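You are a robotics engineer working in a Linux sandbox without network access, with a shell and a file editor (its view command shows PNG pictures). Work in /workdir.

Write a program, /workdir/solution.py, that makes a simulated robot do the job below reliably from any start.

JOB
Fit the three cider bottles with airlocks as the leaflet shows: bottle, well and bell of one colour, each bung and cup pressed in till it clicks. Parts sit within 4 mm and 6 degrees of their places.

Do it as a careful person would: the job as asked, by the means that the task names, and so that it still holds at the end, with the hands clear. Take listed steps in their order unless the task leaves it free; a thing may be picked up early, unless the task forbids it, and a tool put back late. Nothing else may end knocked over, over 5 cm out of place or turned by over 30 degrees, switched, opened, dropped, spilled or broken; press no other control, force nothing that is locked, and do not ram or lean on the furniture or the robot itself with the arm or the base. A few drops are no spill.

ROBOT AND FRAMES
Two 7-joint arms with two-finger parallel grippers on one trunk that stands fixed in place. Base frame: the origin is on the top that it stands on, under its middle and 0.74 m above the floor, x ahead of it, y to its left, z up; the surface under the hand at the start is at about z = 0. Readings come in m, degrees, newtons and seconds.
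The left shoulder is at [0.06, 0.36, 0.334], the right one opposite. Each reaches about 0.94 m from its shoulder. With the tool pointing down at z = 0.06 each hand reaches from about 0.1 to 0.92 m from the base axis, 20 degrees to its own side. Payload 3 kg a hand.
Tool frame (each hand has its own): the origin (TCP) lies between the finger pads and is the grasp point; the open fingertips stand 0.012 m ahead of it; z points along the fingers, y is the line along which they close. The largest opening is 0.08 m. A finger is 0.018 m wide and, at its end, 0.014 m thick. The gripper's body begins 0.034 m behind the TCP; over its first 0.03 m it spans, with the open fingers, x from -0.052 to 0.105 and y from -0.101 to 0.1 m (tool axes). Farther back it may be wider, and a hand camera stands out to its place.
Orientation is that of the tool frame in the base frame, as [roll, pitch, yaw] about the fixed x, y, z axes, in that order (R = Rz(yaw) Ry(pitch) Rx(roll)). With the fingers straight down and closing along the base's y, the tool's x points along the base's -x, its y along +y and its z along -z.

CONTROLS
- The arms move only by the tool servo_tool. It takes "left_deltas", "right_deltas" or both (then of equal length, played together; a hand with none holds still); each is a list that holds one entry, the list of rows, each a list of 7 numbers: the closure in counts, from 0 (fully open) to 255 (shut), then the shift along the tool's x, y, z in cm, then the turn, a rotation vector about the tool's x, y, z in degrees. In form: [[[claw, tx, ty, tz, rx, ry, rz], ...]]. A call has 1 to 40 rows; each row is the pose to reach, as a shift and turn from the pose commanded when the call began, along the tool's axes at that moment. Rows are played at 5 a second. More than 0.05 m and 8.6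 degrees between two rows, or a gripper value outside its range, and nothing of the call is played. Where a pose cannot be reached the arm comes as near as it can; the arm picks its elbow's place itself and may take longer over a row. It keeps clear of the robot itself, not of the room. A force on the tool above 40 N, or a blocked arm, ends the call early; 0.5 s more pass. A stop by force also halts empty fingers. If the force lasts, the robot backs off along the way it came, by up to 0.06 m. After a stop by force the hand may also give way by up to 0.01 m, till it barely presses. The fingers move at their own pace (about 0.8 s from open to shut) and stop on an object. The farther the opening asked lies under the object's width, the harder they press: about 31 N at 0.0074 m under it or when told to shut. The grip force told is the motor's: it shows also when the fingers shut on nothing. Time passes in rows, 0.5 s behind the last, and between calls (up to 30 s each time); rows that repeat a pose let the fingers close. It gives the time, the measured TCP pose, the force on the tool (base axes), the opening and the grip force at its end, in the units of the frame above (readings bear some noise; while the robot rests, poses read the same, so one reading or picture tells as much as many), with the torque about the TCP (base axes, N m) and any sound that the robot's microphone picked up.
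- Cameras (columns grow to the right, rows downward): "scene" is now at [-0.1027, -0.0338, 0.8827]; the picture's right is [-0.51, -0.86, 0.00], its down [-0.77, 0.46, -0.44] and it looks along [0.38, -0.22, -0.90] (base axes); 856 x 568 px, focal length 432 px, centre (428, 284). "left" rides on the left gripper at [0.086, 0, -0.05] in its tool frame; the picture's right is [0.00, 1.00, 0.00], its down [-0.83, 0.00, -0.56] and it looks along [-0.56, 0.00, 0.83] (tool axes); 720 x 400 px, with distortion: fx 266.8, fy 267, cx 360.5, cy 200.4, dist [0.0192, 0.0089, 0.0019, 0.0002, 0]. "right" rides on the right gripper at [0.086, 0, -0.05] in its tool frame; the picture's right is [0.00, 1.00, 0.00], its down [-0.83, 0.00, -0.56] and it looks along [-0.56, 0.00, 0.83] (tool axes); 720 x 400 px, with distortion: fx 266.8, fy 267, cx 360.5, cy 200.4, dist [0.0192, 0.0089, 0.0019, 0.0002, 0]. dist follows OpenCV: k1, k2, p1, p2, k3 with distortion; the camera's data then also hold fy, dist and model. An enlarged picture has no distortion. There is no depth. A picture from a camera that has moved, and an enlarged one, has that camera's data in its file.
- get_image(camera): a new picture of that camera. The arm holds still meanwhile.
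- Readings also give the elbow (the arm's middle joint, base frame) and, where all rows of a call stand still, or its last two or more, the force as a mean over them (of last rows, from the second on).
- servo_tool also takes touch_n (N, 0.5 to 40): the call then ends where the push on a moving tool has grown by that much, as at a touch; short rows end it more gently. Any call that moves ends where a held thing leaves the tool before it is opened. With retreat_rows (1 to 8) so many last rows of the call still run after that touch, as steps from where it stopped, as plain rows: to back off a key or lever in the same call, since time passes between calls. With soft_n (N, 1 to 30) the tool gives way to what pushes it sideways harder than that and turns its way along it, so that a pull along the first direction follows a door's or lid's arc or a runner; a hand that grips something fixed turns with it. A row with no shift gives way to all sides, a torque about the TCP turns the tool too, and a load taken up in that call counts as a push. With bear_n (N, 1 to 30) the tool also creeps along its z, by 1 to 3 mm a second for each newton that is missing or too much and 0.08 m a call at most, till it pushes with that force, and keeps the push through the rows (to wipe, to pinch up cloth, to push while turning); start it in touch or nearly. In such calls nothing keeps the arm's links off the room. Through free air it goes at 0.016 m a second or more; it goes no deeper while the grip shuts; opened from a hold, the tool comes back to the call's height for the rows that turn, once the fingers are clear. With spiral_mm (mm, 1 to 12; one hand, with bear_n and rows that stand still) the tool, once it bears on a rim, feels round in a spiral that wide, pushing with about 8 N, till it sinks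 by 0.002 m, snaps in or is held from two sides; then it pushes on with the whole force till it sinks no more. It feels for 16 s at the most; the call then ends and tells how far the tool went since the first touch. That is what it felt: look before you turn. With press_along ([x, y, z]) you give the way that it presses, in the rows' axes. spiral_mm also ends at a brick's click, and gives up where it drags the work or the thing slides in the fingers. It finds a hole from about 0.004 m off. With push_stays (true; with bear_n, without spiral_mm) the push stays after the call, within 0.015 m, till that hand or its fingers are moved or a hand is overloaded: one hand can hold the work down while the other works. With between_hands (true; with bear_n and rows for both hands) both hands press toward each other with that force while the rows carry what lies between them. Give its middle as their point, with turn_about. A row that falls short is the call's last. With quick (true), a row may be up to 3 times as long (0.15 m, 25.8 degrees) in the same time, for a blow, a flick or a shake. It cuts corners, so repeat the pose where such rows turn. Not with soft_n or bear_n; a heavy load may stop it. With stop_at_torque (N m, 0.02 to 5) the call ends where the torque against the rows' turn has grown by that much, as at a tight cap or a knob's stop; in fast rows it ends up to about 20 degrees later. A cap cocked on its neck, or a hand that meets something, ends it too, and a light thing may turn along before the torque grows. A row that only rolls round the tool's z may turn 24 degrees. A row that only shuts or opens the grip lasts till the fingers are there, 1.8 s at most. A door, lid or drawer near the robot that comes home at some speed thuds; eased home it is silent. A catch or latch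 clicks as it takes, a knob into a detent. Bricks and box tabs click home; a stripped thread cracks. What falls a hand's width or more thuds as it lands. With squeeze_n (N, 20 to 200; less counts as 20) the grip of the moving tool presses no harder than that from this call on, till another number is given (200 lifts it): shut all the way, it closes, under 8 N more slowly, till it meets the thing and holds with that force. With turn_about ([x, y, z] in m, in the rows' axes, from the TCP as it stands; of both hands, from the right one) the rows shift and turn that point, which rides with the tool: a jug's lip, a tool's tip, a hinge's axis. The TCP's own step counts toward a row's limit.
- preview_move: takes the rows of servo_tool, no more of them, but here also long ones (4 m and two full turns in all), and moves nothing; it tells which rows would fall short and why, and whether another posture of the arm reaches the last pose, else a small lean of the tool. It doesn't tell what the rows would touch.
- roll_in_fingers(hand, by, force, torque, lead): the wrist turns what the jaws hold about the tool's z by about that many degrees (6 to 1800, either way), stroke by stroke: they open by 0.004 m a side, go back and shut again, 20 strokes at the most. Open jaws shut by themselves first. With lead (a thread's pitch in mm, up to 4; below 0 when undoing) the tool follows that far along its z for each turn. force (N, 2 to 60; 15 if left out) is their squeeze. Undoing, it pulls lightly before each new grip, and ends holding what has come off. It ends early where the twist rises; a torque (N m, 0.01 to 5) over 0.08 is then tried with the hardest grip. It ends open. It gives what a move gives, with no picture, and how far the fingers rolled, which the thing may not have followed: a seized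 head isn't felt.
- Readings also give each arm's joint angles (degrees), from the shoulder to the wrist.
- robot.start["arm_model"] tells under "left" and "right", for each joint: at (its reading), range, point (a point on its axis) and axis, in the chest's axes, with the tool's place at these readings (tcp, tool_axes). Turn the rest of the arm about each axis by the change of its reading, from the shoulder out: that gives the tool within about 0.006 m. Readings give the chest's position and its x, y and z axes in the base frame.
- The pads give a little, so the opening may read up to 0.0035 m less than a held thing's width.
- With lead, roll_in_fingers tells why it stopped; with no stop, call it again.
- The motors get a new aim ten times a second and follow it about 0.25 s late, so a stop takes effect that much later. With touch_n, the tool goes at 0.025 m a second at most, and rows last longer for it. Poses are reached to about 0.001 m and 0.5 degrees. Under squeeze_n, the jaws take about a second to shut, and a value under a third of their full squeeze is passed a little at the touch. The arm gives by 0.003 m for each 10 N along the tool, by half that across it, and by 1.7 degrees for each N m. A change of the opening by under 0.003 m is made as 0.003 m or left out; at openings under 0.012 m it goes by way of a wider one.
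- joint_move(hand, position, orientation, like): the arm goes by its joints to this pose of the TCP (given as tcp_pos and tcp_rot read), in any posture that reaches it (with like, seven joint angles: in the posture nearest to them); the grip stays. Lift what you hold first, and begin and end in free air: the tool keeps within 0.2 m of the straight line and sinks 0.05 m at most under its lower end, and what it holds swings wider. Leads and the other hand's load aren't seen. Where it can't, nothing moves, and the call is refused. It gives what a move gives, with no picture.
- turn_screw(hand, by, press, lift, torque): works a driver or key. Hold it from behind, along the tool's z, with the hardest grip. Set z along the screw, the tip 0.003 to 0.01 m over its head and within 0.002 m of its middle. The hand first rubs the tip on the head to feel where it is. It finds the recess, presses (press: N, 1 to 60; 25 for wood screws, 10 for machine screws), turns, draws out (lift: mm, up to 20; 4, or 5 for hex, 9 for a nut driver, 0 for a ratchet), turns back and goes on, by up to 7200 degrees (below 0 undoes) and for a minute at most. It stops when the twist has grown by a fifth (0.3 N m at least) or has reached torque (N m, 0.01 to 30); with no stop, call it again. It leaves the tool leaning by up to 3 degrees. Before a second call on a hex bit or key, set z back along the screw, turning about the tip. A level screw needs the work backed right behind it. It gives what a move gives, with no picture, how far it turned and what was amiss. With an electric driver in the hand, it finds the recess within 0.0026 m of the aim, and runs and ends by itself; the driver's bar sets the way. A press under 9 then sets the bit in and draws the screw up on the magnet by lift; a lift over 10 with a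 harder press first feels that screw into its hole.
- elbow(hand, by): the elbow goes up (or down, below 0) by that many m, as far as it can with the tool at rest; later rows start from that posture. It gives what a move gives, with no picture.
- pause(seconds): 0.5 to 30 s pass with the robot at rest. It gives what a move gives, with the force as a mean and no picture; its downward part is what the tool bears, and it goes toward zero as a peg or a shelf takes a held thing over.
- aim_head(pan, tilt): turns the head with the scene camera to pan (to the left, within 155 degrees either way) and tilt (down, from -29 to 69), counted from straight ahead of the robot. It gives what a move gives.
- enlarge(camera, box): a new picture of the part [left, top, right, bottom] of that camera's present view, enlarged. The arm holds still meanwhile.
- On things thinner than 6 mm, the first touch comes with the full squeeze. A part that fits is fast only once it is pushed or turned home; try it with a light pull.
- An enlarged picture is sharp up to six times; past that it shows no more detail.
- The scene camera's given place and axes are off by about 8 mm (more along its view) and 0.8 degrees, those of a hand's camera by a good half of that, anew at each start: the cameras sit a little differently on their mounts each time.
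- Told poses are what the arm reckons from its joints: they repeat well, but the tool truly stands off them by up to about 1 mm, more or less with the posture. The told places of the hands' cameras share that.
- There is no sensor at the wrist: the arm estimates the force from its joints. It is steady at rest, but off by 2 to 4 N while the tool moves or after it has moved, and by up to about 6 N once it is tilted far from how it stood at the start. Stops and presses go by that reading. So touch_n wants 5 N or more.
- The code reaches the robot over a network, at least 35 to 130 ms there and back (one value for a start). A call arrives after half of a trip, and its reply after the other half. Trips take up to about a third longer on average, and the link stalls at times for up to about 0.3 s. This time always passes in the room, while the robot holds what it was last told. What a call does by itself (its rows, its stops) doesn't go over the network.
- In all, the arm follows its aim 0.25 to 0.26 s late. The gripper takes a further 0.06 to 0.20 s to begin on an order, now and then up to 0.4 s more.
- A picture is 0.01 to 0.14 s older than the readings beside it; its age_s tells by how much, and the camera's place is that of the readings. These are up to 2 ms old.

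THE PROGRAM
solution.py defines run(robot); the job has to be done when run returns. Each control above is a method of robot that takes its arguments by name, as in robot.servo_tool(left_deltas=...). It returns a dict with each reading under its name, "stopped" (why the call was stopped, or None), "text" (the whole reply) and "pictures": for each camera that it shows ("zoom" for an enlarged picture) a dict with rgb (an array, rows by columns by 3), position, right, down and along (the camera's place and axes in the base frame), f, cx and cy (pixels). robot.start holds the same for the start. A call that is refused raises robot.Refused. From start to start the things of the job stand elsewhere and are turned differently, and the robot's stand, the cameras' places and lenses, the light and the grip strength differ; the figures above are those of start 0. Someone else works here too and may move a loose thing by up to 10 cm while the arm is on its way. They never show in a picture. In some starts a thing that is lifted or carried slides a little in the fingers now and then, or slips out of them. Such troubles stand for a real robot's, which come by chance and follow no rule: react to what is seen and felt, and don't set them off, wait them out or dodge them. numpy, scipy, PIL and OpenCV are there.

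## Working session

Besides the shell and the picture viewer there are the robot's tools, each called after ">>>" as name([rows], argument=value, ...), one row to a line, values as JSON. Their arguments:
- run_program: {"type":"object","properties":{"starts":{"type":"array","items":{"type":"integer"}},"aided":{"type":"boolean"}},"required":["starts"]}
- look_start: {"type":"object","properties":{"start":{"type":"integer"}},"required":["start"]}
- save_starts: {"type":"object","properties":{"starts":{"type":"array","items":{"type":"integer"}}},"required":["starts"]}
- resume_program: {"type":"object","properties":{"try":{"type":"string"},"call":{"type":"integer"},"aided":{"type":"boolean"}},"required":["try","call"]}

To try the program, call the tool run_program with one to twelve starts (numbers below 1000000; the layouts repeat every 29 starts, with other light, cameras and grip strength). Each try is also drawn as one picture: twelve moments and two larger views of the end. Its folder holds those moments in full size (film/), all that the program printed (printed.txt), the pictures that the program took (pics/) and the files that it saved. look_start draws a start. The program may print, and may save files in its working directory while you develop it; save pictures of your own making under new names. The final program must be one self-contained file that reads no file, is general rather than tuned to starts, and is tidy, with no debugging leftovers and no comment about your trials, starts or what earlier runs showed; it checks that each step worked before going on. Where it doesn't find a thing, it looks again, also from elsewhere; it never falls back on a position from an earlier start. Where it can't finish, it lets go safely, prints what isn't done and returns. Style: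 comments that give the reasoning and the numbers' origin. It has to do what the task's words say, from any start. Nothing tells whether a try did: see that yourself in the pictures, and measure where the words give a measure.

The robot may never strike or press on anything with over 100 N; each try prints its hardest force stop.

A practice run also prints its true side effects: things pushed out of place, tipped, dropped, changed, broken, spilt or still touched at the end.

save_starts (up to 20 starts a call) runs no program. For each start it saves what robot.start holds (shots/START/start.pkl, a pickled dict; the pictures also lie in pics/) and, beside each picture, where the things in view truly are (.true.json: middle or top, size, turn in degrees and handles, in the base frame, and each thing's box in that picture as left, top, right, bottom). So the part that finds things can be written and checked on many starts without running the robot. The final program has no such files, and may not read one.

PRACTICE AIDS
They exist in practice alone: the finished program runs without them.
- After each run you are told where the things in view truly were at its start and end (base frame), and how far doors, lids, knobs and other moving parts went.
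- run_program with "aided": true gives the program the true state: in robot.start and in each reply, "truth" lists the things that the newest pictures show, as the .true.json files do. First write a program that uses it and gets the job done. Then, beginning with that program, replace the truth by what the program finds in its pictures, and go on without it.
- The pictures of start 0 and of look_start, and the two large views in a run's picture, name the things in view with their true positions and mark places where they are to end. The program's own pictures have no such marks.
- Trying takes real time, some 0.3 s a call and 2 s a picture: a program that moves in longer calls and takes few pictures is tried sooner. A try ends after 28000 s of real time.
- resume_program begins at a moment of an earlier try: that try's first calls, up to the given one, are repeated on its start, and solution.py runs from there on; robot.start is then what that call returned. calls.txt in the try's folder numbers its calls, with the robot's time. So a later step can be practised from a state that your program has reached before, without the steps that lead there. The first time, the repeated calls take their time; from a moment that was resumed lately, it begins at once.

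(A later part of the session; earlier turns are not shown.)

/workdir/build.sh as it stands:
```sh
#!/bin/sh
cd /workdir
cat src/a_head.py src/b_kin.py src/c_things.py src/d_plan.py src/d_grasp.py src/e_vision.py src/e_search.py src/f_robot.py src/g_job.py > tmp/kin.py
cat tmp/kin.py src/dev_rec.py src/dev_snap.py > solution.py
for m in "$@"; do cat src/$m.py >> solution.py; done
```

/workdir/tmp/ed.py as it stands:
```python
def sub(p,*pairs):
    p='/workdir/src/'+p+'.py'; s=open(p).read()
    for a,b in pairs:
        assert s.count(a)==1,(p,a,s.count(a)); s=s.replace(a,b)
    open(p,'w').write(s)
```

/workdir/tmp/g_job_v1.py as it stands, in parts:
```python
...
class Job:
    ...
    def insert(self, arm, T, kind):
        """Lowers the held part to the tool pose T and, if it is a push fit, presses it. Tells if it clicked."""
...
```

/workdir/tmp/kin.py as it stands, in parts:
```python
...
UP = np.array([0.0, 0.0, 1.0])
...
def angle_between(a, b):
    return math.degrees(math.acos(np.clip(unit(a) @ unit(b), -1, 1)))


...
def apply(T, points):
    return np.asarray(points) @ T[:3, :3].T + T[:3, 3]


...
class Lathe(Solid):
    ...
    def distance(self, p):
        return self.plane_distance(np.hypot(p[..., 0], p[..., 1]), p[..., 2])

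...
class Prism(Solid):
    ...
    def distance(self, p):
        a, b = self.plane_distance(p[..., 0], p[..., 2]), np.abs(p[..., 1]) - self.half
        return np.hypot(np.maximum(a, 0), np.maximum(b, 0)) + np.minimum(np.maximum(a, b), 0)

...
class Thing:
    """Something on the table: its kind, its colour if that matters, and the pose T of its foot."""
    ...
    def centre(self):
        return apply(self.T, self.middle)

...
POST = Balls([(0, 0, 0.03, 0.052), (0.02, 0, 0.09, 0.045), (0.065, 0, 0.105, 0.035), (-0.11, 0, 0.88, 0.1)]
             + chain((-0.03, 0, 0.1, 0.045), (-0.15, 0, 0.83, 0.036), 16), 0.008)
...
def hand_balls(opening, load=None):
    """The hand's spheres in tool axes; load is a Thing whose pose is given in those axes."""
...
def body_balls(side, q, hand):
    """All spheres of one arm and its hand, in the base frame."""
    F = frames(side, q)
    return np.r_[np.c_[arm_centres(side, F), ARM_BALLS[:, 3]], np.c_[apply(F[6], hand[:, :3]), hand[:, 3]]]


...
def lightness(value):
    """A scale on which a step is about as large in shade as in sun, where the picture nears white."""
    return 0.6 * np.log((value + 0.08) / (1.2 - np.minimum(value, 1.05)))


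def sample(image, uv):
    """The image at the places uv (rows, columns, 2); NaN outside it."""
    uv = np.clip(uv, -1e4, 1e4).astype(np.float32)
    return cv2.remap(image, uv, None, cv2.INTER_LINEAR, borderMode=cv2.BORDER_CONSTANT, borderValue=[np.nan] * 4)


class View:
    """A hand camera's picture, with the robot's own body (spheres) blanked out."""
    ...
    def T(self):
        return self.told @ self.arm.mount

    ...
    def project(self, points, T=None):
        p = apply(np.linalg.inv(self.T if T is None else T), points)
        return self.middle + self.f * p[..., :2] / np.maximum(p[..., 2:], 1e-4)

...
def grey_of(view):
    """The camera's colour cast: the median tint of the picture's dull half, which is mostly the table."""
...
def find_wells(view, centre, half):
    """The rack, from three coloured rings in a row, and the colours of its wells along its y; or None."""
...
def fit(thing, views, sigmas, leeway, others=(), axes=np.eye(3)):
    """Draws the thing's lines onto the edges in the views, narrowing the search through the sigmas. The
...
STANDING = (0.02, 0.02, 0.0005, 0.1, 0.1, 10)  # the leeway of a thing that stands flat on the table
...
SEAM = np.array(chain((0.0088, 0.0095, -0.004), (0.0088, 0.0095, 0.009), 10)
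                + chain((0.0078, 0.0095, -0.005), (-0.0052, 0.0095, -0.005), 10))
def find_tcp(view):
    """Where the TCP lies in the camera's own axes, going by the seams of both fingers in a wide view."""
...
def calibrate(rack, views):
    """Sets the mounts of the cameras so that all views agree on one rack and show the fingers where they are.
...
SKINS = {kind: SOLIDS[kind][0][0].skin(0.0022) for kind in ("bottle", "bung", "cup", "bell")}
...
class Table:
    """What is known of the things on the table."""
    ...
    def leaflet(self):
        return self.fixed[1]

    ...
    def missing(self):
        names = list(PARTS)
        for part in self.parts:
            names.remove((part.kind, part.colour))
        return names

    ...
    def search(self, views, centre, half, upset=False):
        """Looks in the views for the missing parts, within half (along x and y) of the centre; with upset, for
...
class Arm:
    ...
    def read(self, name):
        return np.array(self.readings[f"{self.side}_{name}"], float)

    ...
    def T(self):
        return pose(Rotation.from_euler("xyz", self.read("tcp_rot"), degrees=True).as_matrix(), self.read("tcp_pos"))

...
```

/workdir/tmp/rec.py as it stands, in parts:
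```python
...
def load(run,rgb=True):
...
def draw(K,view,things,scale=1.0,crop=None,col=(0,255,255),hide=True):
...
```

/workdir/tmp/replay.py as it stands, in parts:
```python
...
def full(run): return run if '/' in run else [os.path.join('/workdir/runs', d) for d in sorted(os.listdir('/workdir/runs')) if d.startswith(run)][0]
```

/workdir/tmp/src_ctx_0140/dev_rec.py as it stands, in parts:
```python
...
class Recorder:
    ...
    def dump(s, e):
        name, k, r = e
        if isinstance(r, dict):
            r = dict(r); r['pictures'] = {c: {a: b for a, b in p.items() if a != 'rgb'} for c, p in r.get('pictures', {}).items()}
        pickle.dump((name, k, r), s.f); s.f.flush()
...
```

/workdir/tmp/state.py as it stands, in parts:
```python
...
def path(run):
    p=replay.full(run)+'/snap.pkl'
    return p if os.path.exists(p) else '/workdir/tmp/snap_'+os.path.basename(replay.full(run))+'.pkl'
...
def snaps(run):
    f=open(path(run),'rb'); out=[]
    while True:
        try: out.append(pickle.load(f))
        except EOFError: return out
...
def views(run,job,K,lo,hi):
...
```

```bash
cd /workdir && cut -c1-170 runs/029_start315/dev.txt | head -60; ls runs/029_start315 | head; grep -h -i "mount" runs/02[689]_*/dev.txt | cut -c1-150 | head -60
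```

```text
[63] t=67 survey [('green bottle', [0.394, 0.269, 0.083], 0), ('yellow bottle', [0.403, 0.159, 0.084], 0), ('red bottle', [0.425, 0.447, 0.083], 0), ('green bell', [0.49,
[98] t=137 hunt missing [] cpu 45
[98] MOVE red bell at [0.229 0.084 0.044] tilt 0 -> [0.261 0.541 0.057] left cost 0.8 slant 30 h 54.0 cpu 46
[105] t=150 relocate red bell  sup 0.80
[108] t=155 relocate red bell  sup 0.81
[108] t=155 relocate red bell  sup 0.79
[110] servo_tool ['stopped in row 12 (left hand): TOUCH']
TROUBLE the left hand was held up: stopped in row 12 (left hand): the force on the tool changed by as much as was asked; the commanded pose now lies on the row's line, as
[111] MOVE red bell at [0.233 0.083 0.038] tilt 2 -> [0.261 0.541 0.057] left cost 0.9 slant 30 h 54.0 cpu 48
[114] t=163 relocate red bell  sup 0.79
[117] t=168 relocate red bell  sup 0.82
[117] t=168 relocate red bell  sup 0.80
[120] servo_tool ['stopped in row 13 (left hand): TOUCH']
TROUBLE the left hand was held up: stopped in row 13 (left hand): the force on the tool changed by as much as was asked; the commanded pose now lies on the row's line, as
[121] MOVE red bell at [0.233 0.086 0.038] tilt 2 -> [0.261 0.541 0.057] left cost 1.2 slant -30 h 54.0 cpu 50
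[130] t=188 relocate red bell  sup 0.59
[133] t=193 relocate red bell  sup 0.59
[133] t=193 relocate red bell  sup 0.56
[136] t=196 relocate red bell  sup 0.51
[136] t=196 relocate red bell  sup 0.56
[141] t=201 held sup 0.68 slant -31 h 54.1 y 2.6/0.01 w 0.0168 g 33.9 
[151] t=214 held sup 0.66 slant -31 h 54.2 y 2.4/0.01 w 0.0168 g 34.1 
[157] t=225 relocate red bell  sup 0.72
[157] MOVE cup at [ 0.286 -0.146  0.034] tilt 90 -> [0.337 0.644 0.022] left cost 2.5 slant -90 h 12.0 cpu 56
[168] t=244 relocate cup  sup 0.63
[171] t=248 relocate cup  sup 0.66
[171] t=248 relocate cup  sup 0.59
[174] t=253 relocate cup  sup 0.62
[174] t=253 relocate cup  sup 0.61
[179] t=257 held sup 0.29 slant -92 h 10.9 y -0.3/0.01 w 0.0075 g 34.0 
[190] t=271 held sup 0.19 slant -92 h 11.1 y 0.0/-0.00 w 0.0075 g 33.6 
[196] t=281 relocate cup  sup 0.59
[196] MOVE cup at [0.463 0.07  0.036] tilt 172 -> [0.508 0.641 0.022] left cost 3.5 slant -120 h 12.0 cpu 62
TROUBLE the cup is no longer where it was [0.4627 0.0697 0.0362]
[330] t=439 hunt missing [('cup', None)] cpu 92
[330] MOVE red bottle at [0.425 0.447 0.083] tilt 0 -> red left cost 0.4 slant 0 h 156.0 cpu 96
[336] t=451 relocate red bottle  sup 0.68
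[339] t=456 relocate red bottle  sup 0.69
[339] t=456 relocate red bottle  sup 0.69
[342] t=459 relocate red bottle  sup 0.68
[342] t=459 relocate red bottle  sup 0.69
[345] t=464 held sup 0.44 slant 0 h 156.2 y 3.0/-0.02 w 0.0290 g 33.7 
[353] t=472 held sup 0.47 slant 0 h 156.3 y 3.1/-0.02 w 0.0290 g 34.2 
[356] t=475 held sup 0.43 slant 0 h 156.2 y 2.8/-0.02 w 0.0290 g 34.1 
[358] t=477 line_up None
[359] servo_tool ['stopped in row 14 (left hand): TOUCH']
[359] t=480 enter True short [ 0.7 -0.9 -0.4] F [ 0.9  1.8 -4.5]
[362] t=483 proud bottle red 0.0 sup 0.68 col 1.00 
[362] MOVE green bottle at [0.394 0.269 0.083] tilt 0 -> green left cost 0.7 slant 30 h 156.0 cpu 99
[367] t=489 relocate green bottle  sup 0.68
[370] t=494 relocate green bottle  sup 0.76
[370] t=494 relocate green bottle  sup 0.71
[373] t=498 relocate green bottle  sup 0.71
[373] t=498 relocate green bottle  sup 0.71
[376] t=502 held sup 0.55 slant 31 h 156.3 y -0.1/0.01 w 0.0281 g 34.0 
[382] t=508 held sup 0.58 slant 30 h 156.4 y 0.6/-0.00 w 0.0281 g 33.7 
[385] t=511 held SLIP sup 0.59 slant 28 h 161.5 y -0.1/0.00 w 0.0281 g 34.2 
[387] t=512 line_up None
[388] t=516 enter True short [-0.6  0.  -5. ] F [ 1.3  0.3 -8.4]
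[391] t=519 proud bottle green None sup 0.69 col 0.00 
calls.txt
dev.txt
film
film.png
log.pkl
pics
printed.txt
snap.pkl
solution.py
```

```bash
cd /workdir && cat tmp/replay.py; cat > tmp/c1.py <<'E'
"""c1.py RUN.. : calibration diagnostics; caches the calibrate inputs"""
import sys,os,pickle; sys.path.insert(0,'/workdir/tmp')
import rec,replay,numpy as np
import kin as K
from scipy.spatial.transform import Rotation
np.set_printoptions(precision=1,suppress=True,linewidth=170)
import glob,cv2
def survey_views(run):
    d=replay.full(run); L=rec.load(d,rgb=False)
    files=sorted(glob.glob(d+'/pics/*.png'),key=lambda f:int(os.path.basename(f).split('_')[0]))[3:]
    R=dict(L[0][2]); arms={s:K.Arm(None,s,R) for s in K.SIDES}; V=[]; close=0
    for n,(name,k,r) in enumerate(L[1:],1):
        if not isinstance(r,dict): continue
        fn=[files.pop(0) for c in r['pictures']]
        if name=='enlarge':
            a=arms[k['camera']]
            p=dict(r['pictures']['zoom'],rgb=np.ascontiguousarray(cv2.imread(fn[0])[:,:,::-1]))
            body=np.concatenate([K.POST.balls]+[K.body_balls(b.side,b.q,K.hand_balls(b.opening)) for b in arms.values()])
            v=K.View(p,a,body); v.n,v.file=n,fn[0]; V.append(v)
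            if len(V)==17: break
        elif name!='preview_move': R.update(r)
    for a in arms.values(): a.grey=K.grey_of([v for v in V if v.arm is a][1 if a.side=='left' else 0])
    return arms,V
if __name__=='__main__':
  for run in sys.argv[1:]:
    arms,V=survey_views(run)
    rack,cols=K.find_wells(V[0],[0.3,0.05],(0.25,0.6))
    marks=[(v,K.find_tcp(v)) for v in V if v.wide]
    rack=K.calibrate(rack,V)
    print(run,'rack',rack.centre*1000)
    for s,a in arms.items():
        print('  ',s,a.mount[:3,3]*1000,Rotation.from_matrix(a.mount[:3,:3]).as_rotvec(degrees=True)*10,'tcp res',[ (K.apply(np.linalg.inv(v.T),v.tool[:3,3])-t)*1000 for v,t in marks if v.arm is a])
E
export OMP_NUM_THREADS=1 OPENBLAS_NUM_THREADS=1; ./build.sh dev_main; cd tmp; time python3 c1.py 029_start315 029_start314 029_start313 029_start316
```

```text
"""replay a run's log against a module (default: the run's own solution.py)"""
import sys, importlib.util, os
sys.path.insert(0, '/workdir/tmp')
import rec, numpy as np
class End(BaseException): pass
class Rep:
    class Refused(Exception): pass
    def __init__(s, L, stop=None): s.L = L; s.n = 0; s.start = L[0][2]; s.stop = stop or len(L); s.seen = None
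    def __getattr__(s, name):
        def f(**k):
            s.n += 1
            if s.n >= min(s.stop, len(s.L)): raise End(f'end at {s.n}')
            nm, kk, r = s.L[s.n]
            if nm != name: raise End(f'diverged at {s.n}: {name} vs {nm}')
            if isinstance(r, str): raise s.Refused(r)
            if r.get('truth'): s.seen = r['truth']
            return r
        return f
def module(path):
    sp = importlib.util.spec_from_file_location('sol', path); m = importlib.util.module_from_spec(sp); sp.loader.exec_module(m); return m
def full(run): return run if '/' in run else [os.path.join('/workdir/runs', d) for d in sorted(os.listdir('/workdir/runs')) if d.startswith(run)][0]
029_start315 rack [270.7 150.8  23. ]
   left [ 2.5  6.9 -5.9] [ 3.3 -7.4 -2.3] tcp res [array([-3.4, -2.9, -5.5]), array([1. , 0.9, 1.4]), array([2.8, 2.2, 4.7])]
   right [ 1.   2.3 -1.4] [-1.4 -2.5 -6. ] tcp res [array([-0.2,  0.1, -0.6]), array([-0.2,  0.2, -0. ])]
029_start314 rack [ 270.5 -150.7   23. ]
   left [-1.4 -0.1  8.1] [ 2.3 -1.7  0.2] tcp res [array([-0.2, -0.1,  0.3]), array([ 0.2,  0.1, -0. ]), array([ 0. , -0.1,  0. ])]
   right [ -3.6   0.6 -13.7] [ 4.3 -1.3 -0.5] tcp res [array([-0.2,  0. , -0.3]), array([0.2, 0.1, 0. ])]
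029_start313 rack [271.  149.9  23. ]
   left [ 0.8  3.8 -3.2] [-0.4 -1.8  0.1] tcp res [array([-0.1,  0. ,  0.1]), array([ 0.3,  0.1, -0.4]), array([-0.1,  0. ,  0.1])]
   right [ 4.7 -2.4 -3.7] [ 1.6  4.8 -5.4] tcp res [array([ 0.1, -0.1,  0.1]), array([-0.1, -0.1,  0.1])]
029_start316 rack [269.5 150.8  23. ]
   left [ 1.  -2.1 -2.9] [-3.9 -3.1  1.1] tcp res [array([ 0. ,  0.3, -0. ]), array([ 0.2, -0.1,  0.2]), array([-0.2, -0.3, -0.2])]
   right [-5.7  2.   1.2] [1.8 0.9 5.2] tcp res [array([-0.1,  0.1,  0.1]), array([-0.3,  0. , -0.1])]
real	0m13.485s
user	0m11.494s
sys	0m0.848s
```

```bash
cd /workdir/tmp && cat > c2.py <<'E'
import sys; from c1 import *
arms,V=survey_views(sys.argv[1]); ims=[]
for v in V:
    if v.wide:
        t=K.find_tcp(v); off=t-K.apply(np.linalg.inv(v.T),v.tool[:3,3]); print(v.n,v.arm.side,v.opening,off*1000)
        offt=K.apply(np.linalg.inv(v.tool)@v.T,t)
        im=np.ascontiguousarray((np.clip(v.rgb,0,1)*255).astype(np.uint8)[:,:,::-1]); s=3
        im=cv2.resize(im,None,fx=s,fy=s,interpolation=cv2.INTER_CUBIC)
        for f in (1,-1):
            pts=(K.SEAM+[0,v.opening/2,0])*[1,f,1]+offt
            for p in v.project(K.apply(v.tool,pts))*s+1: cv2.circle(im,(int(p[0]),int(p[1])),1,(0,0,255),-1)
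        print(im.shape)
        ims.append(im[700:1200,450:1750])
cv2.imwrite('m.jpg',np.vstack(ims[:3]))
E
python3 c2.py 029_start315
```

```text
9 left 0.08 [ 2.  -3.5 11.2]
(1197, 2160, 3)
15 left 0.08 [-2.4 -7.2  4.3]
(1197, 2160, 3)
21 left 0.08 [-4.2 -8.6  0.9]
(1197, 2160, 3)
44 right 0.08 [-0.8 -2.6  2.1]
(1197, 2160, 3)
50 right 0.08 [-0.8 -2.7  1.5]
(1197, 2160, 3)
```

View /workdir/tmp/m.jpg

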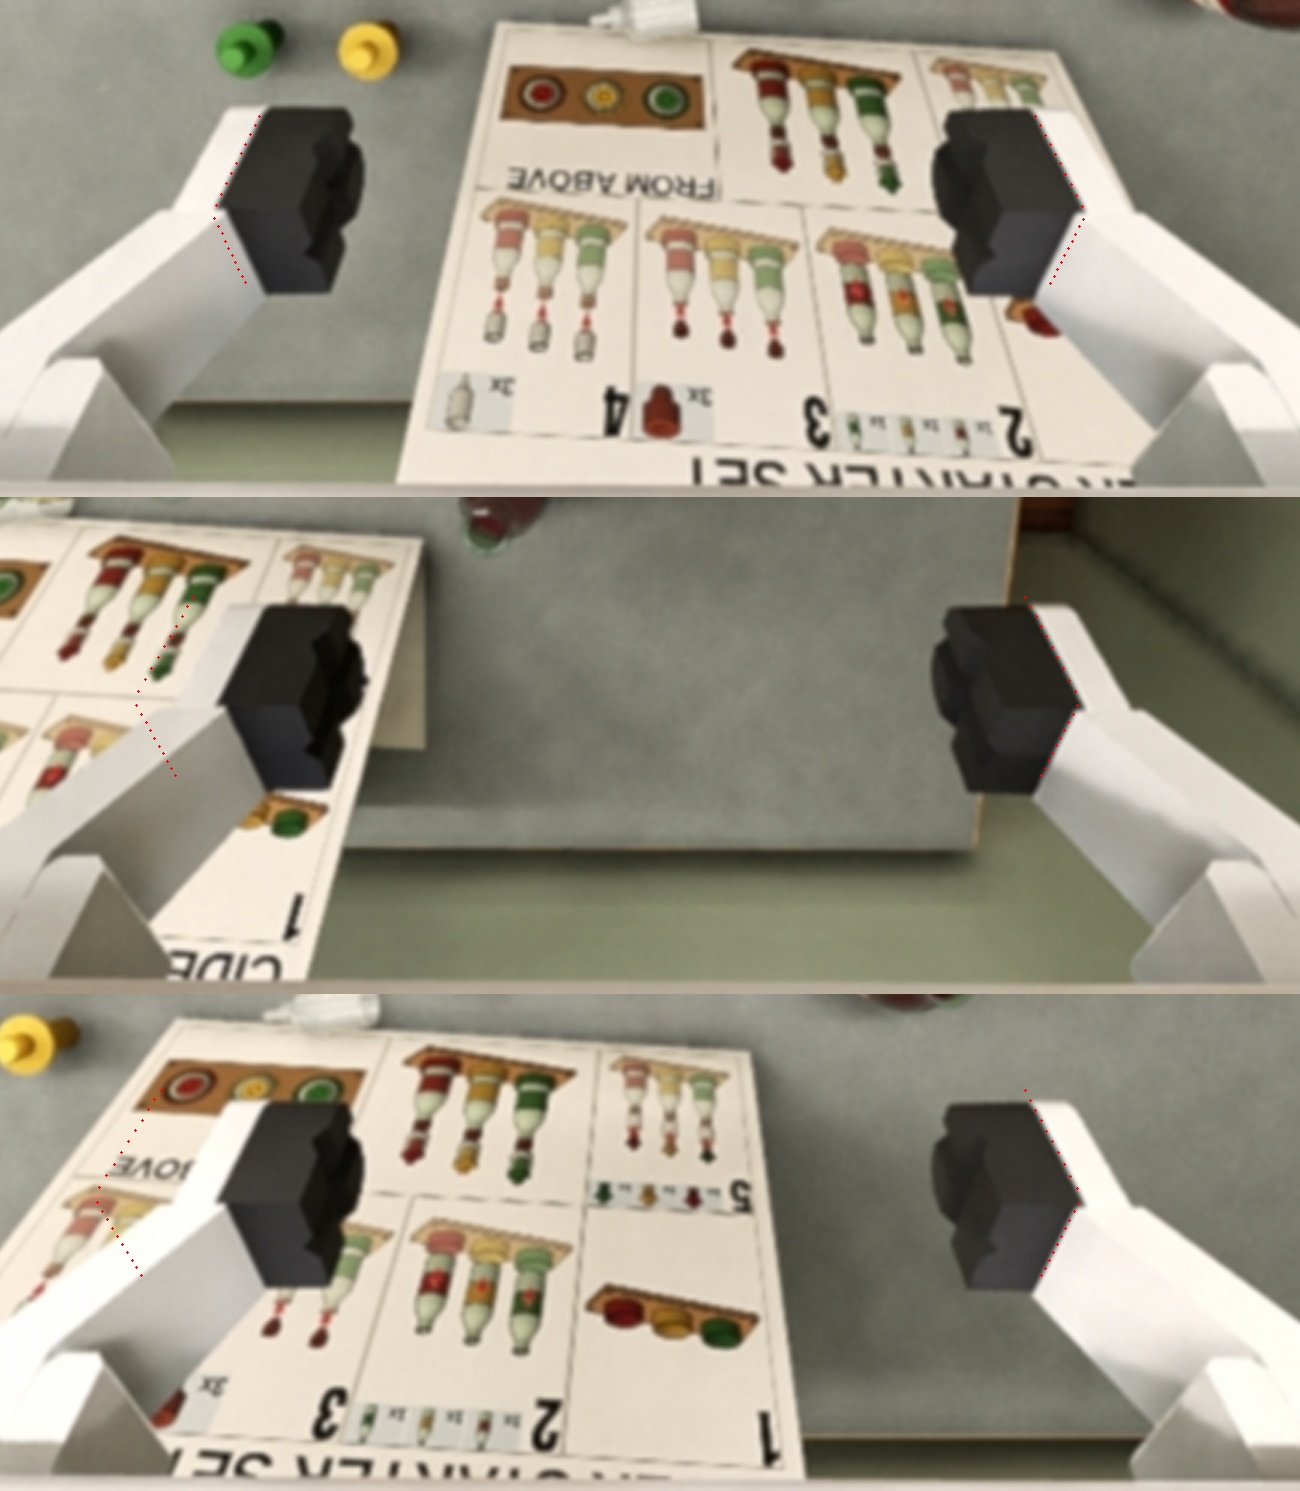

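```bash
cd /workdir && cp -r src tmp/src_ctx_0405 && python3 - <<'E'
import sys; sys.path.insert(0,'/workdir/tmp')
from ed import sub
sub('e_vision',('''def find_tcp(view):
    """Where the TCP lies in the camera's own axes, going by the seams of both fingers in a wide view."""
    light, offset = lightness(view.rgb.mean(-1)), np.zeros(3)
    for step, count in ((0.001, 10), (0.0002, 6)):
        offsets = offset + step * np.array(list(itertools.product(range(-count, count + 1), repeat=3)))
        contrast = 0
        for finger, way in itertools.product((1, -1), (1, -1)):
            points = (SEAM + [0, view.opening / 2 + way * max(step, 0.0004), 0]) * [1, finger, 1]
            seen = sample(light, view.project(apply(view.tool, offsets[:, None] + points)))
            contrast = contrast + way * np.nan_to_num(seen).sum(1)
        offset = offsets[contrast.argmax()]
    return apply(np.linalg.inv(view.T) @ view.tool, offset)
''','''def find_tcp(views):
    """Where the TCP lies in a camera's own axes, going by the seams of both fingers in its wide views. The search
    spans about four times what a mount is off: 3 mm across the view, 7 mm along it."""
    offset = np.zeros(3)
    for step, counts in ((0.0015, (8, 8, 20)), (0.0005, (4, 4, 8)), (0.0002, (4, 4, 6))):
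        offsets = offset + step * np.array(list(itertools.product(*(range(-n, n + 1) for n in counts))))
        contrast = np.zeros((2, len(offsets)))
        for view, finger, way in itertools.product(views, (0, 1), (1, -1)):
            points = (SEAM + [0, view.opening / 2 + way * max(step, 0.0004), 0]) * [1, 1 - 2 * finger, 1]
            uv = view.project(apply(view.tool, points) + (offsets @ view.T[:3, :3].T)[:, None])
            contrast[finger] += way * np.nan_to_num(sample(lightness(view.rgb.mean(-1)), uv)).sum(1)
        offset = offsets[np.maximum(contrast, 0).prod(0).argmax()]
    return apply(np.linalg.inv(views[0].T), views[0].tool[:3, 3]) + offset
'''),
('''    marks = [(view, find_tcp(view)) for view in views if view.wide]
    arms = list(dict.fromkeys(view.arm for view in views))
    # The task's figures: a mount is off by about 5 mm and half a degree, a told pose by up to 1 mm.
    mount_spread, pose_spread = np.repeat([0.003, 0.006], 3), np.repeat([0.0004, 0.001], 3)
''','''    arms = list(dict.fromkeys(view.arm for view in views))
    wide = [[view for view in views if view.wide and view.arm is arm] for arm in arms]
    marks = [(own[0], find_tcp(own)) for own in wide if own]
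    # The task's figures: a mount is off by some millimetres, more along its view, and by half a degree; a told
    # pose is off by up to 1 mm.
    mount_spread, pose_spread = np.array([0.003, 0.003, 0.007, 0.006, 0.006, 0.006]), np.repeat([0.0004, 0.001], 3)
'''),("- tcp) / 0.0003","- tcp) / 0.0002"))
E
./build.sh dev_main; cd tmp; export OMP_NUM_THREADS=1 OPENBLAS_NUM_THREADS=1
python3 - <<'E'
s=open('c1.py').read()
s=s.replace("marks=[(v,K.find_tcp(v)) for v in V if v.wide]","marks=[(v,K.find_tcp([v])) for v in V if v.wide]")
s=s.replace("print(run,'rack',rack.centre*1000)","print(run[-3:],end=' ')").replace("print('  ',s,a.mount","print(s[0],a.mount").replace("'tcp res',[ (K.apply(np.linalg.inv(v.T),v.tool[:3,3])-t)*1000 for v,t in marks if v.arm is a])","'res',np.abs([ (K.apply(np.linalg.inv(v.T),v.tool[:3,3])-t)*1000 for v,t in marks if v.arm is a]).max().round(1),end=' ' if s=='left' else '\\n')")
open('c1.py','w').write(s)
E
(python3 c1.py $(ls ../runs | grep -E '^02[67]_') > c1a.txt 2>&1 &  python3 c1.py $(ls ../runs | grep -E '^02[89]_') > c1b.txt 2>&1; wait); cat c1a.txt c1b.txt
```

```text
290 l [-4.3  0.9  1.9] [-2.6 -0.5  0.7] res 0.4 r [-3.1  1.3 -2.5] [0.9 3.3 3. ] res 0.6
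291 l [4.7 0.8 1. ] [ 0.  -0.6  2.1] res 0.3 r [-0.5  3.3 11.6] [-1.4 -0.  -1.2] res 0.2
294 l [ 0.1  0.2 -3.5] [ 2.  -4.6 -5.9] res 0.6 r [-3.4 -3.3  5.2] [ 3.4 -3.3  0.8] res 0.2
295 l [-1.6 -0.9  8. ] [-1.1  0.9  0.4] res 0.6 r [-0.1 -1.5  2.7] [ 1.6 -5.1 -0.7] res 0.2
297 l [ 3.5  1.9 -3.8] [ 1.3 -2.2  1.8] res 0.3 r [3.8 3.5 2.6] [-1.2  1.1 -1.5] res 0.2
298 l [-1.7  5.   8. ] [ 0.7 -1.2  2. ] res 0.6 r [ 2.4 -1.8  0.4] [ 1.4  0.7 -1.9] res 0.2
299 l [ 1.9  4.9 10.6] [1.8 0.8 3.3] res 0.3 r [ 1.4 -2.1 -1.7] [-3.4 -2.8 -1.4] res 0.3
300 l [2.9 3.5 3.9] [-3.1  3.9 -4.2] res 0.3 r [ -3.4 -11.5  -2.3] [-0.4 -2.2  4.5] res 0.3
292 l [-0.2 -5.4 -2.3] [ 4.1 -4.2  2.1] res 0.3 r [ 1.4 -0.4  0.7] [-0.8 -2.6 -2.4] res 0.2
293 l [  3.6  -0.5 -10.8] [4.5 0.8 2.9] res 0.7 r [ 3.7 -0.8 -0.9] [-4.1 -0.1 -0.3] res 0.2
296 l [ 2.9 -1.7  3. ] [ 4.1 -5.6 -2. ] res 0.3 r [6.5 5.5 1.7] [0.1 1.7 0.9] res 0.3
301 l [-1.1 -1.5 -1.8] [-0.  -3.6 -1.9] res 0.4 r [-3.4  2.  -5.2] [5.5 1.6 2.5] res 0.3
302 l [ 2.3  1.2 -0.5] [-0.3 -1.6 -2.2] res 0.2 r [-4.1 -3.  -1.7] [2.5 2.6 2.3] res 0.2
303 l [-3.2 -0.3 -5.6] [ 4.2 -4.   3.7] res 0.2 r [-0.5 -2.7 -1.7] [-2.1 -1.1  1. ] res 0.5
304 l [ 2.6 -4.1  1.6] [ 1.2  0.8 -2.9] res 0.3 r [ 0.7 -5.1  1.5] [ 0.3  0.9 -2.7] res 0.2
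305 l [-2.7  0.6  1.3] [-1.   0.5  0.7] res 0.2 r [  2.2 -11.   -4.3] [-0.   0.  -0.3] res 0.3
306 l [-6.   1.2 -0.6] [ 1.8 -0.9  0.1] res 0.4 r [ -1.5   1.8 -13.1] [ 0.7 -1.3  2.4] res 0.4
307 l [ 1.  -2.7 -5.8] [-0.1 -0.8 -4.8] res 0.4 r [-2.7 -2.6 -8.2] [-2.  -7.9 -4. ] res 0.8
308 l [-1.6  0.8  4.5] [ 4.7  0.1 -0.6] res 0.2 r [-3.  -1.6  3.7] [-2.3  0.5  1.9] res 0.2
309 l [-2.4 -2.7  3.5] [ 3.3  2.2 -5.1] res 0.3 r [1.1 1.7 7.1] [-2.1 -0.3 -0.4] res 0.2
320 l [ -2.7   0.7 -10.8] [1.6 3.4 4.9] res 0.3 r [0.8 0.5 0.1] [ 1.6 -3.7  1.3] res 0.3
330 l [ 0.9  2.7 -5.1] [-1.6 -2.2  5.1] res 0.2 r [-2.4  0.2  8.3] [-0.2 -4.3  0.4] res 0.4
310 l [-2.4 -3.4  5.7] [4.1 1.1 3.2] res 0.3 r [0.8 1.7 2.4] [ 1.7 -0.3  2.5] res 0.3
311 l [-3.2  3.5  1.1] [ 2.1 -0.1 -0.9] res 0.4 r [ 1.  -2.8 -3.4] [-1.2  1.   1. ] res 0.5
312 l [ -6.1   1.5 -11.3] [ 4.3 -2.7  1.3] res 0.5 r [ 1.9  2.1 -4.2] [-4.4  2.4 -0.4] res 0.2
313 l [ 0.8  3.9 -3.2] [-0.3 -1.7  0.1] res 0.5 r [ 4.8 -2.4 -3.7] [ 1.5  4.7 -5.5] res 0.3
314 l [-1.5 -0.2  8. ] [ 2.3 -1.6  0.2] res 0.3 r [ -3.5   0.7 -13.8] [ 4.5 -1.4 -0.4] res 0.6
315 l [ -1.8   3.9 -12.7] [-1.4 -2.9  0.2] res 0.2 r [ 1.   2.7 -1.8] [ 0.1 -2.2 -4.3] res 0.3
316 l [ 0.9 -2.1 -2.9] [-3.9 -3.   1.1] res 0.3 r [-5.8  2.   1.2] [1.8 1.1 5.3] res 0.2
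317 l [-2.4 -3.3  0.7] [-0.2 -3.2 -1.7] res 0.2 r [ 1.2 -4.7 -0.4] [-5.5 -1.2 -6.6] res 0.3
```

```bash
cd /workdir && python3 - <<'E'
import sys; sys.path.insert(0,'/workdir/tmp')
from ed import sub
sub('e_vision',("(0.0015, (8, 8, 20))","(0.0015, (11, 11, 19))"),("3 mm across the view, 7 mm along it","4 mm across the view, 7 mm along it"),("np.array([0.003, 0.003, 0.007, 0.006, 0.006, 0.006])","np.array([0.004, 0.004, 0.007, 0.006, 0.006, 0.006])"))
E
./build.sh dev_main; cat tmp/w6.py; ls shots | tr '\n' ' '; grep -E "MOVE|TROUBLE|hunt" runs/029_start315/dev.txt | cut -c1-140 | sed -n 9,80p
```

```text
"""dry run of the decisions and routes from a run's first snapshot"""
import sys,time,io,contextlib; sys.path.insert(0,'/workdir/tmp')
import kin as K, numpy as np, state, t35
from kin import *
np.set_printoptions(precision=3,suppress=True)
_g=Scope.grope; G=[0]
def g(*a): G[0]+=1; return _g(*a)
Scope.grope=g
def dry(t,name):
    t0=time.time(); j=t35.J(t); n=0; Q={s:PARKED for s in SIDES}; tr=[0]
    def go(side,a,b,hand,without=(),up=None,tag=''):
        t1=time.time(); G[0]=0; sc=j.scopes(t)[SIDES.index(side)].without(*without); r=sc.route(a,b,hand,up); tr[0]+=time.time()-t1
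        if not r or G[0]: j.line+=f' [{tag} {"g%d"%G[0] if r else "NOROUTE"} {time.time()-t1:.0f}s]'
    try:
        for kind in K.ORDER:
            while any(p.kind==kind for p in t.loose):
                m,c=j.next_move(kind); n+=1; o=SIDES[1-SIDES.index(m.side)]
                if Q[o] is not PARKED: go(o,Q[o],PARKED,hand_balls(.05),tag='park'); Q[o]=PARKED
                go(m.side,Q[m.side],m.pick.back,hand_balls(m.pick.opening),tag='to '+m.part.kind)
                load=m.part.moved(m.pick.hold.T)
                go(m.side,m.pick.above,m.place.above,hand_balls(m.pick.hold.width,load),[m.part],load.axis if load.kind=='bottle' else None,tag='with '+m.part.kind); Q[m.side]=m.place.back
                if m.pick.hold.pinch: j.line+=f' PINCH {m.part.centre[:2]}->{m.place.T[:2,3]}'
                if m.goal.pushed:
                    p=m.goal.pushed; j.line+=f' PUSH {p.kind}@{p.centre[:2]}by{m.goal.sweep[:2]} with {m.part} axis {(m.place.T@m.place.hold.T)[:3,2]} {m.side}:{m.cost:.1f} slant {t35.slant(m.pick.hold)} h {t35.height(m.pick.hold)}'; t.loose.remove(p); t.loose.append(p.moved(shifted(p.T,m.goal.sweep*.8)))
                else: j.transfer(m,c)
                if n>28: raise Trouble('endless')
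            for c in K.COLOURS: t.seated.setdefault((kind,c),K.Thing(kind,t.seat(kind,c)[0]))
    except K.Trouble as e: j.line+=f' !!{e} {e.near}'
    print(name,'%.0fs (routes %.0f)'%(time.time()-t0,tr[0]),'aside',j.n,j.line,flush=True)
if __name__=='__main__':
  for a in sys.argv[1:]:
    if '_' in a:
        with contextlib.redirect_stdout(io.StringIO()): t=state.load(a,0,K).table
    else: t=t35.layout(int(a))
    dry(t,a)
0 1 10 11 12 13 14 15 16 17 18 19 2 20 21 22 23 24 25 26 27 28 3 4 5 6 7 8 9 TROUBLE the cup is no longer where it was [0.4627 0.0697 0.0362]
[330] t=439 hunt missing [('cup', None)] cpu 92
[330] MOVE red bottle at [0.425 0.447 0.083] tilt 0 -> red left cost 0.4 slant 0 h 156.0 cpu 96
[362] MOVE green bottle at [0.394 0.269 0.083] tilt 0 -> green left cost 0.7 slant 30 h 156.0 cpu 99
[405] MOVE yellow bottle at [0.403 0.159 0.084] tilt 0 -> yellow left cost 0.4 slant 15 h 156.0 cpu 102
[433] MOVE bung at [ 0.375 -0.196  0.031] tilt 0 -> red left cost 0.7 slant 0 h 26.5 cpu 105
TROUBLE the bung does not find its hole None
[536] MOVE bung at [ 0.18  -0.163  0.016] tilt 0 -> red left cost 0.7 slant 15 h 26.5 cpu 110
TROUBLE the bung lies otherwise than planned for None
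[555] MOVE bung at [0.346 0.418 0.016] tilt 0 -> green left cost 0.6 slant 30 h 26.5 cpu 114
[595] MOVE bung at [ 0.183 -0.161  0.012] tilt 1 -> red left cost 0.8 slant 0 h 26.5 cpu 117
TROUBLE the bung lies otherwise than planned for None
[604] MOVE bung at [ 0.315 -0.295  0.016] tilt 0 -> red left cost 1.2 slant 15 h 26.5 cpu 120
[642] MOVE bung at [ 0.174 -0.166  0.023] tilt 39 -> yellow left cost 1.4 slant 15 h 26.5 cpu 123
TROUBLE the bung lies otherwise than planned for None
[652] MOVE bung at [ 0.167 -0.164  0.019] tilt 59 -> yellow right cost 2.7 slant -30 h 26.5 cpu 124
TROUBLE the bung lies otherwise than planned for None
[672] MOVE bung at [ 0.178 -0.163  0.016] tilt 0 -> yellow left cost 2.3 slant 15 h 30.0 cpu 126
TROUBLE the bung lies otherwise than planned for None
[700] MOVE bung at [ 0.174 -0.164  0.012] tilt 1 -> yellow left cost 3.7 slant -15 h 30.0 cpu 129
[749] MOVE cup at [ 0.145 -0.107  0.018] tilt 63 -> yellow left cost 1.1 slant -60 h 52.0 cpu 132
TROUBLE the cup does not sit on its seat [0.2639 0.1468 0.2197]
TROUBLE the cup does not sit on its seat [0.2637 0.1466 0.2245]
[926] t=1186 hunt missing [] cpu 156
[926] MOVE cup at [0.35  0.566 0.047] tilt 118 -> yellow left cost 6.7 slant -90 h 66.0 cpu 158
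TROUBLE the cup is no longer where it was [0.3499 0.5659 0.0472]
[990] t=1261 hunt missing [] cpu 170
[990] MOVE cup at [0.359 0.611 0.019] tilt 90 -> yellow left cost 1.2 slant -45 h 52.0 cpu 171
[1028] MOVE cup at [0.379 0.247 0.019] tilt 64 -> green left cost 1.2 slant -45 h 59.0 cpu 174
TROUBLE the cup is no longer where it was [0.3792 0.2466 0.0189]
[1085] t=1372 hunt missing [] cpu 188
TROUBLE no way is found to take a cup [0.4688 0.0542 0.0186]
[1113] t=1432 hunt missing [] cpu 289
[1113] MOVE cup at [ 0.455 -0.226  0.026] tilt 44 -> green left cost 1.3 slant 45 h 66.0 cpu 289
TROUBLE the cup is no longer where it was [ 0.455  -0.2265  0.0257]
[1189] t=1522 hunt missing [] cpu 303
TROUBLE no way is found to take a cup [0.4684 0.0541 0.0187]
[1237] t=1604 hunt missing [] cpu 446
TROUBLE no way is found to take a cup [0.469  0.054  0.0187]
[1344] t=1759 hunt missing [] cpu 590
TROUBLE no way is found to take a cup [0.4691 0.0543 0.0187]
[1389] t=1841 hunt missing [] cpu 728
TROUBLE no way is found to take a cup [0.469  0.0539 0.0187]
[1432] t=1919 hunt missing [] cpu 867
TROUBLE no way is found to take a cup [0.469  0.0538 0.0187]
[1480] t=2003 hunt missing [] cpu 1000
TROUBLE no way is found to take a cup [0.469  0.0537 0.0187]
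[1508] t=2063 hunt missing [] cpu 1135
[1508] MOVE cup at [ 0.455 -0.227  0.027] tilt 45 -> red right cost 1.4 slant -45 h 66.0 cpu 1136
TROUBLE the cup is no longer where it was [ 0.4553 -0.2274  0.0266]
[1578] t=2148 hunt missing [] cpu 1151
TROUBLE no way is found to take a cup [0.4683 0.0537 0.0187]
[1625] t=2230 hunt missing [] cpu 1269
TROUBLE no way is found to take a cup [0.4689 0.0541 0.0186]
[1653] t=2290 hunt missing [] cpu 1378
[1653] MOVE cup at [ 0.455 -0.23   0.02 ] tilt 54 -> red right cost 2.3 slant 45 h 73.0 cpu 1380
TROUBLE the cup is no longer where it was [ 0.4554 -0.2297  0.0202]
[1723] t=2378 hunt missing [] cpu 1393
TROUBLE no way is found to take a cup [0.4689 0.0541 0.0187]
[1766] t=2455 hunt missing [] cpu 1527
TROUBLE no way is found to take a cup [0.4692 0.0538 0.0187]
```

```bash
cd /workdir/tmp && export OMP_NUM_THREADS=1 OPENBLAS_NUM_THREADS=1 && cat > c3.py <<'E'
import json,glob,numpy as np
for s in range(29):
    T={}
    for f in glob.glob(f'/workdir/shots/{s}/pics/*.true.json'):
        d=json.load(open(f))
        for t in (d if isinstance(d,list) else d.get('things',[])): T[(t['name'],tuple(np.round(t.get('middle',t.get('centre',t.get('top',[0]))),3)))]=t
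    if s==25:
        for k,t in T.items(): print(k,{a:b for a,b in t.items() if a not in('name','middle','box')})
E
python3 c3.py | cut -c1-200; cat t35.py | head -60
```

```text
('green cider bottle', (np.float64(0.394), np.float64(0.268), np.float64(0.084))) {'centre': [0.394, 0.268, 0.084], 'size': [0.058, 0.058, 0.168], 'yaw': -135.0, 'tilt': 0, 'foot_top_z': [0.0, 0.168]}
('green airlock bell', (np.float64(0.488), np.float64(-0.231), np.float64(0.028))) {'centre': [0.488, -0.231, 0.028], 'size': [0.041, 0.041, 0.056], 'yaw': -115.0, 'tilt': 0, 'foot_top_z': [0.0, 0.056
('yellow cider bottle', (np.float64(0.402), np.float64(0.158), np.float64(0.084))) {'centre': [0.402, 0.158, 0.084], 'size': [0.058, 0.058, 0.168], 'yaw': -180.0, 'tilt': 0, 'foot_top_z': [0.0, 0.168]
('yellow airlock bell', (np.float64(0.489), np.float64(-0.143), np.float64(0.028))) {'centre': [0.489, -0.143, 0.028], 'size': [0.041, 0.041, 0.056], 'yaw': -96.0, 'tilt': 0, 'foot_top_z': [0.0, 0.056
('red cider bottle', (np.float64(0.426), np.float64(0.445), np.float64(0.084))) {'centre': [0.426, 0.445, 0.084], 'size': [0.058, 0.058, 0.168], 'yaw': 39.0, 'tilt': 0, 'foot_top_z': [0.0, 0.168]}
('red airlock bell', (np.float64(0.228), np.float64(0.084), np.float64(0.044))) {'centre': [0.228, 0.084, 0.044], 'size': [0.041, 0.041, 0.056], 'yaw': -4.0, 'tilt': 0, 'foot_top_z': [0.016, 0.072]}
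('rubber bung', (np.float64(0.313), np.float64(-0.296), np.float64(0.016))) {'centre': [0.313, -0.296, 0.016], 'size': [0.031, 0.031, 0.032], 'yaw': -26.0, 'tilt': 0, 'foot_top_z': [0.0, 0.032]}
('airlock cup', (np.float64(0.284), np.float64(-0.146), np.float64(0.034))) {'centre': [0.284, -0.146, 0.034], 'size': [0.038, 0.038, 0.077], 'yaw': 168.0, 'tilt': 90, 'foot_top_z': [0.014, 0.054]}
('rubber bung', (np.float64(0.373), np.float64(-0.197), np.float64(0.031))) {'centre': [0.373, -0.197, 0.031], 'size': [0.031, 0.031, 0.032], 'yaw': 164.0, 'tilt': 0, 'foot_top_z': [0.015, 0.047]}
('airlock cup', (np.float64(0.468), np.float64(0.052), np.float64(0.019))) {'centre': [0.468, 0.052, 0.019], 'size': [0.038, 0.038, 0.077], 'yaw': -171.0, 'tilt': 90, 'foot_top_z': [-0.008, 0.046]}
('rubber bung', (np.float64(0.178), np.float64(-0.163), np.float64(0.016))) {'centre': [0.178, -0.163, 0.016], 'size': [0.031, 0.031, 0.032], 'yaw': 96.0, 'tilt': 0, 'foot_top_z': [0.0, 0.032]}
('airlock cup', (np.float64(0.138), np.float64(-0.107), np.float64(0.02))) {'centre': [0.138, -0.107, 0.02], 'size': [0.038, 0.038, 0.077], 'yaw': -30.0, 'tilt': 63, 'foot_top_z': [-0.021, 0.062]}
('leaflet', (np.float64(0.586), np.float64(0.148), np.float64(0.133))) {'centre': [0.586, 0.148, 0.133], 'size': [0.42, 0.193, 0.265], 'yaw': -93.0, 'tilt': 0, 'foot_top_z': [0.0, 0.265]}
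('airlock board', (np.float64(0.32), np.float64(-0.165), np.float64(0.016))) {'centre': [0.32, -0.165, 0.016], 'size': [0.23, 0.23, 0.031], 'yaw': -90.0, 'tilt': 0, 'foot_top_z': [0.0, 0.031]}
import sys,time,pickle; sys.path.insert(0,'/workdir/tmp')
import kin as K, numpy as np, rec
from kin import *
def slant(h): return round(np.degrees(np.arctan2(h.T[0,2],-h.T[2,2])))
def height(h): return round(1000*K.apply(np.linalg.inv(h.T),K.PAD*K.UP)[2])
class J(K.Job):
    def __init__(s,t): s.table=t; s.failed={x:[] for x in K.SIDES}; s.passed=[]; s.line=''; s.active=type('A',(),{'side':'right'}); s.n=0; s.worst=0
    def transfer(s,m,colour=None):
        t=s.table; t.loose.remove(m.part); p=m.part.moved(m.place.T@m.place.hold.T); s.active.side=m.side; s.n+=not colour
        if m.cost>7: s.line+=f" {m.part.kind[:3]}{'' if colour else '>'}:{m.cost:.0f}"+('p' if m.pick.hold.pinch else '')+('s%d'%np.degrees(np.arcsin(np.clip(m.pick.hold.T[1,2],-1,1))) if abs(m.pick.hold.T[1,2])>.1 else '')
        if colour: t.seated[p.kind,colour]=p
        else: t.loose.append(p)
def layout(seed):
    run=rec.RUNS[seed%16]; rng=np.random.default_rng(seed)
    P=[K.Thing(*a) for a in pickle.load(open(f'/workdir/tmp/things_{run}.pkl','rb'))]
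    t=K.Table(P[0],('red','yellow','green'),P[1],P[2])
    if seed<16: t.loose=P[3:]; return t
    t.loose=[p for p in P[3:] if p.kind=='bottle']
    for p in P[3:]:
        while p.kind!='bottle':
            q=tilted(p,min(RESTS[p.kind],key=lambda a:abs(a-angle_between(p.axis,UP)))); R=turn(UP,rng.uniform(0,360))
            q=q.moved(pose(R,q.centre-R@q.centre+np.r_[rng.normal(0,.03,2),0])@q.T); c=q.centre
            z=max([0]+[h for o,h in((t.rack,.016),(t.fixed[2],.015)) if o.distance(c[None]*[1,1,0]+.007*UP)[0]<0])
            q=q.moved(shifted(q.T,(z+.0005-lowest(q))*UP)); S=apply(q.T,SKINS[q.kind])
            if min(o.distance(S).min() for o in t.fixed+t.loose+[POST])>-.0005 and min(np.hypot(S[:,0]-.06,S[:,1]-y).min() for y in(.36,-.36))>.1 and .12<c[0]<.565: t.loose.append(q); break
    return t
def dry(seed):
    t=layout(seed); t0=time.time(); j=J(t); n=0
    try:
        for kind in K.ORDER:
            while any(p.kind==kind for p in t.loose):
                j.transfer(*j.next_move(kind)); n+=1
                if n>28: raise Trouble('endless')
            for c in K.COLOURS: t.seated.setdefault((kind,c),K.Thing(kind,t.seat(kind,c)[0]))
    except K.Trouble as e: j.line+=f' !!{e} '+str([(np.round(p.centre,3).tolist(),round(K.angle_between(p.axis,K.UP))) for p in t.loose if p.kind in str(e)][:3])
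    print(seed,'%.0fs'%(time.time()-t0),'aside',j.n,j.line,flush=True); return j
if __name__=='__main__':
    for a in sys.argv[1:]: dry(int(a))
```

```bash
cd /workdir/tmp && export OMP_NUM_THREADS=1 OPENBLAS_NUM_THREADS=1 && cat > c4.py <<'E'
import sys,time; sys.path.insert(0,'/workdir/tmp')
import kin as K, numpy as np, state, t35
from kin import *
np.set_printoptions(precision=3,suppress=True)
j=state.load('029_start315',1236,K); t=j.table
s=[x for x in state.snaps('029_start315') if 1189<=x['n']<=1237]
for x in s: print(x['n'],x['tag'],[(a[0],a[1][:3,3]) for a in x['loose'] if a[0]=='cup'])
print([(str(p),p.centre,p.axis) for p in t.loose+t.fixed[:3]])
E
python3 c4.py
```

```text
snapshot 1237 no way is found to take a cup
1189 no way is found to take a cup []
1189 hunt []
1237 no way is found to take a cup []
1237 hunt []
[('green bell', array([ 0.49 , -0.23 ,  0.028]), array([-0.,  0.,  1.])), ('yellow bell', array([ 0.491, -0.142,  0.028]), array([-0.001,  0.   ,  1.   ])), ('red bell', array([0.26 , 0.542, 0.028]), array([-0.   , -0.001,  1.   ])), ('rack', array([0.271, 0.151, 0.023]), array([0., 0., 1.])), ('leaflet', array([0.586, 0.15 , 0.133]), array([0.001, 0.   , 1.   ])), ('board', array([ 0.32 , -0.163,  0.014]), array([-0.006,  0.002,  1.   ]))]
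```

```bash
cd /workdir && python3 - <<'E'
import sys; sys.path.insert(0,'/workdir/tmp')
from ed import sub
sub('e_search',('"cup": (90, 180)}','"cup": (63, 90, 180)}'))
E
./build.sh dev_main; cd /workdir/tmp && export OMP_NUM_THREADS=1 OPENBLAS_NUM_THREADS=1 && cat > c5.py <<'E'
"""fresh survey result from a run's pictures -> tmp/tab_RUN.pkl"""
import sys,time,pickle; from c1 import *
from kin import *
np.set_printoptions(precision=3,suppress=True)
for run in sys.argv[1:]:
    arms,V=survey_views(run)
    rack,cols=K.find_wells(V[0],[0.3,0.05],(0.25,0.6)); rack=K.calibrate(rack,V)
    W=[v for v in V if v.wide]
    t=Table(rack,cols,*(fit(f(W,rack)[0],V,(0.0012,0.0007),STANDING)[0] for f in (find_leaflet,find_board)))
    t.search(V,[0.3,rack.centre[1]],(0.32,0.64))
    print(run,t.missing()); 
    for p in t.loose+t.fixed[:3]: print('  ',p,p.centre,p.axis,round(angle_between(p.axis,UP)))
    pickle.dump(([(p.kind,p.T,p.colour) for p in t.fixed[:3]+t.loose],cols,{s:a.mount for s,a in arms.items()}),open(f'tab_{run}.pkl','wb'))
E
python3 c5.py 029_start315
```

```text
029_start315 [('cup', None)]
   green bottle [0.394 0.269 0.083] [0. 0. 1.] 0
   yellow bottle [0.402 0.159 0.084] [-0.  0.  1.] 0
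   red bottle [0.426 0.446 0.084] [ 0. -0.  1.] 0
   green bell [ 0.489 -0.231  0.028] [-0. -0.  1.] 0
   yellow bell [ 0.49  -0.143  0.028] [-0.  0.  1.] 0
   red bell [0.229 0.085 0.044] [-0.  0.  1.] 0
   bung [ 0.179 -0.162  0.016] [0. 0. 1.] 0
   bung [ 0.314 -0.295  0.016] [-0. -0.  1.] 0
   bung [ 0.374 -0.196  0.031] [-0.  0.  1.] 0
   cup [ 0.285 -0.146  0.034] [-0.204 -0.979 -0.   ] 90
   cup [ 0.139 -0.106  0.02 ] [ 0.023 -0.891  0.454] 63
   rack [0.271 0.151 0.023] [0. 0. 1.] 0
   leaflet [0.587 0.148 0.136] [-0.    -0.002  1.   ] 0
   board [ 0.319 -0.164  0.015] [-0.002 -0.     1.   ] 0
```

```bash
cd /workdir/tmp && export OMP_NUM_THREADS=1 OPENBLAS_NUM_THREADS=1 && cat > c6.py <<'E'
import sys,time,pickle; sys.path.insert(0,'/workdir/tmp')
import kin as K, numpy as np, state, rec, cv2
from kin import *
np.set_printoptions(precision=3,suppress=True)
P,cols,M=pickle.load(open('tab_029_start315.pkl','rb')); P=[Thing(*a) for a in P]
j=state.load('029_start315',0,K)
for s in M: j.arms[s].mount=M[s]
t=Table(P[0],cols,P[1],P[2]); t.loose=P[3:]
V=state.views('029_start315',j,K,64,98); print([v.n for v in V])
t.search(V[:4],apply(t.leaflet.T,[-.12,.1,0]),(.2,.3)); print(t.missing())
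t.search(V[4:8],apply(t.leaflet.T,[-.12,-.1,0]),(.2,.3)); print(t.missing())
p=t.loose[-1]; print(p,p.centre,p.axis,t.leaflet.distance(apply(p.T,SKINS['cup'])).min(), t.leaflet.T)
pickle.dump(([(p.kind,p.T,p.colour) for p in t.fixed[:3]+t.loose],cols,M),open('tab_25.pkl','wb'))
cv2.imwrite('m.jpg',np.hstack([rec.draw(K,v,[p,t.leaflet],500,(p.centre,.08)) for v in V[4:8:2]+V[5:6]]))
E
python3 c6.py
```

```text
snapshot 63 hunt
[77, 78, 81, 82, 85, 86, 89, 90, 93, 94, 97, 98]
[('cup', None)]
[('cup', None)]
cup [ 0.139 -0.106  0.02 ] [ 0.023 -0.891  0.454] 0.29763740245468673 [[ 0.998  0.058 -0.     0.587]
 [-0.058  0.998 -0.002  0.149]
 [ 0.     0.002  1.     0.003]
 [ 0.     0.     0.     1.   ]]
```

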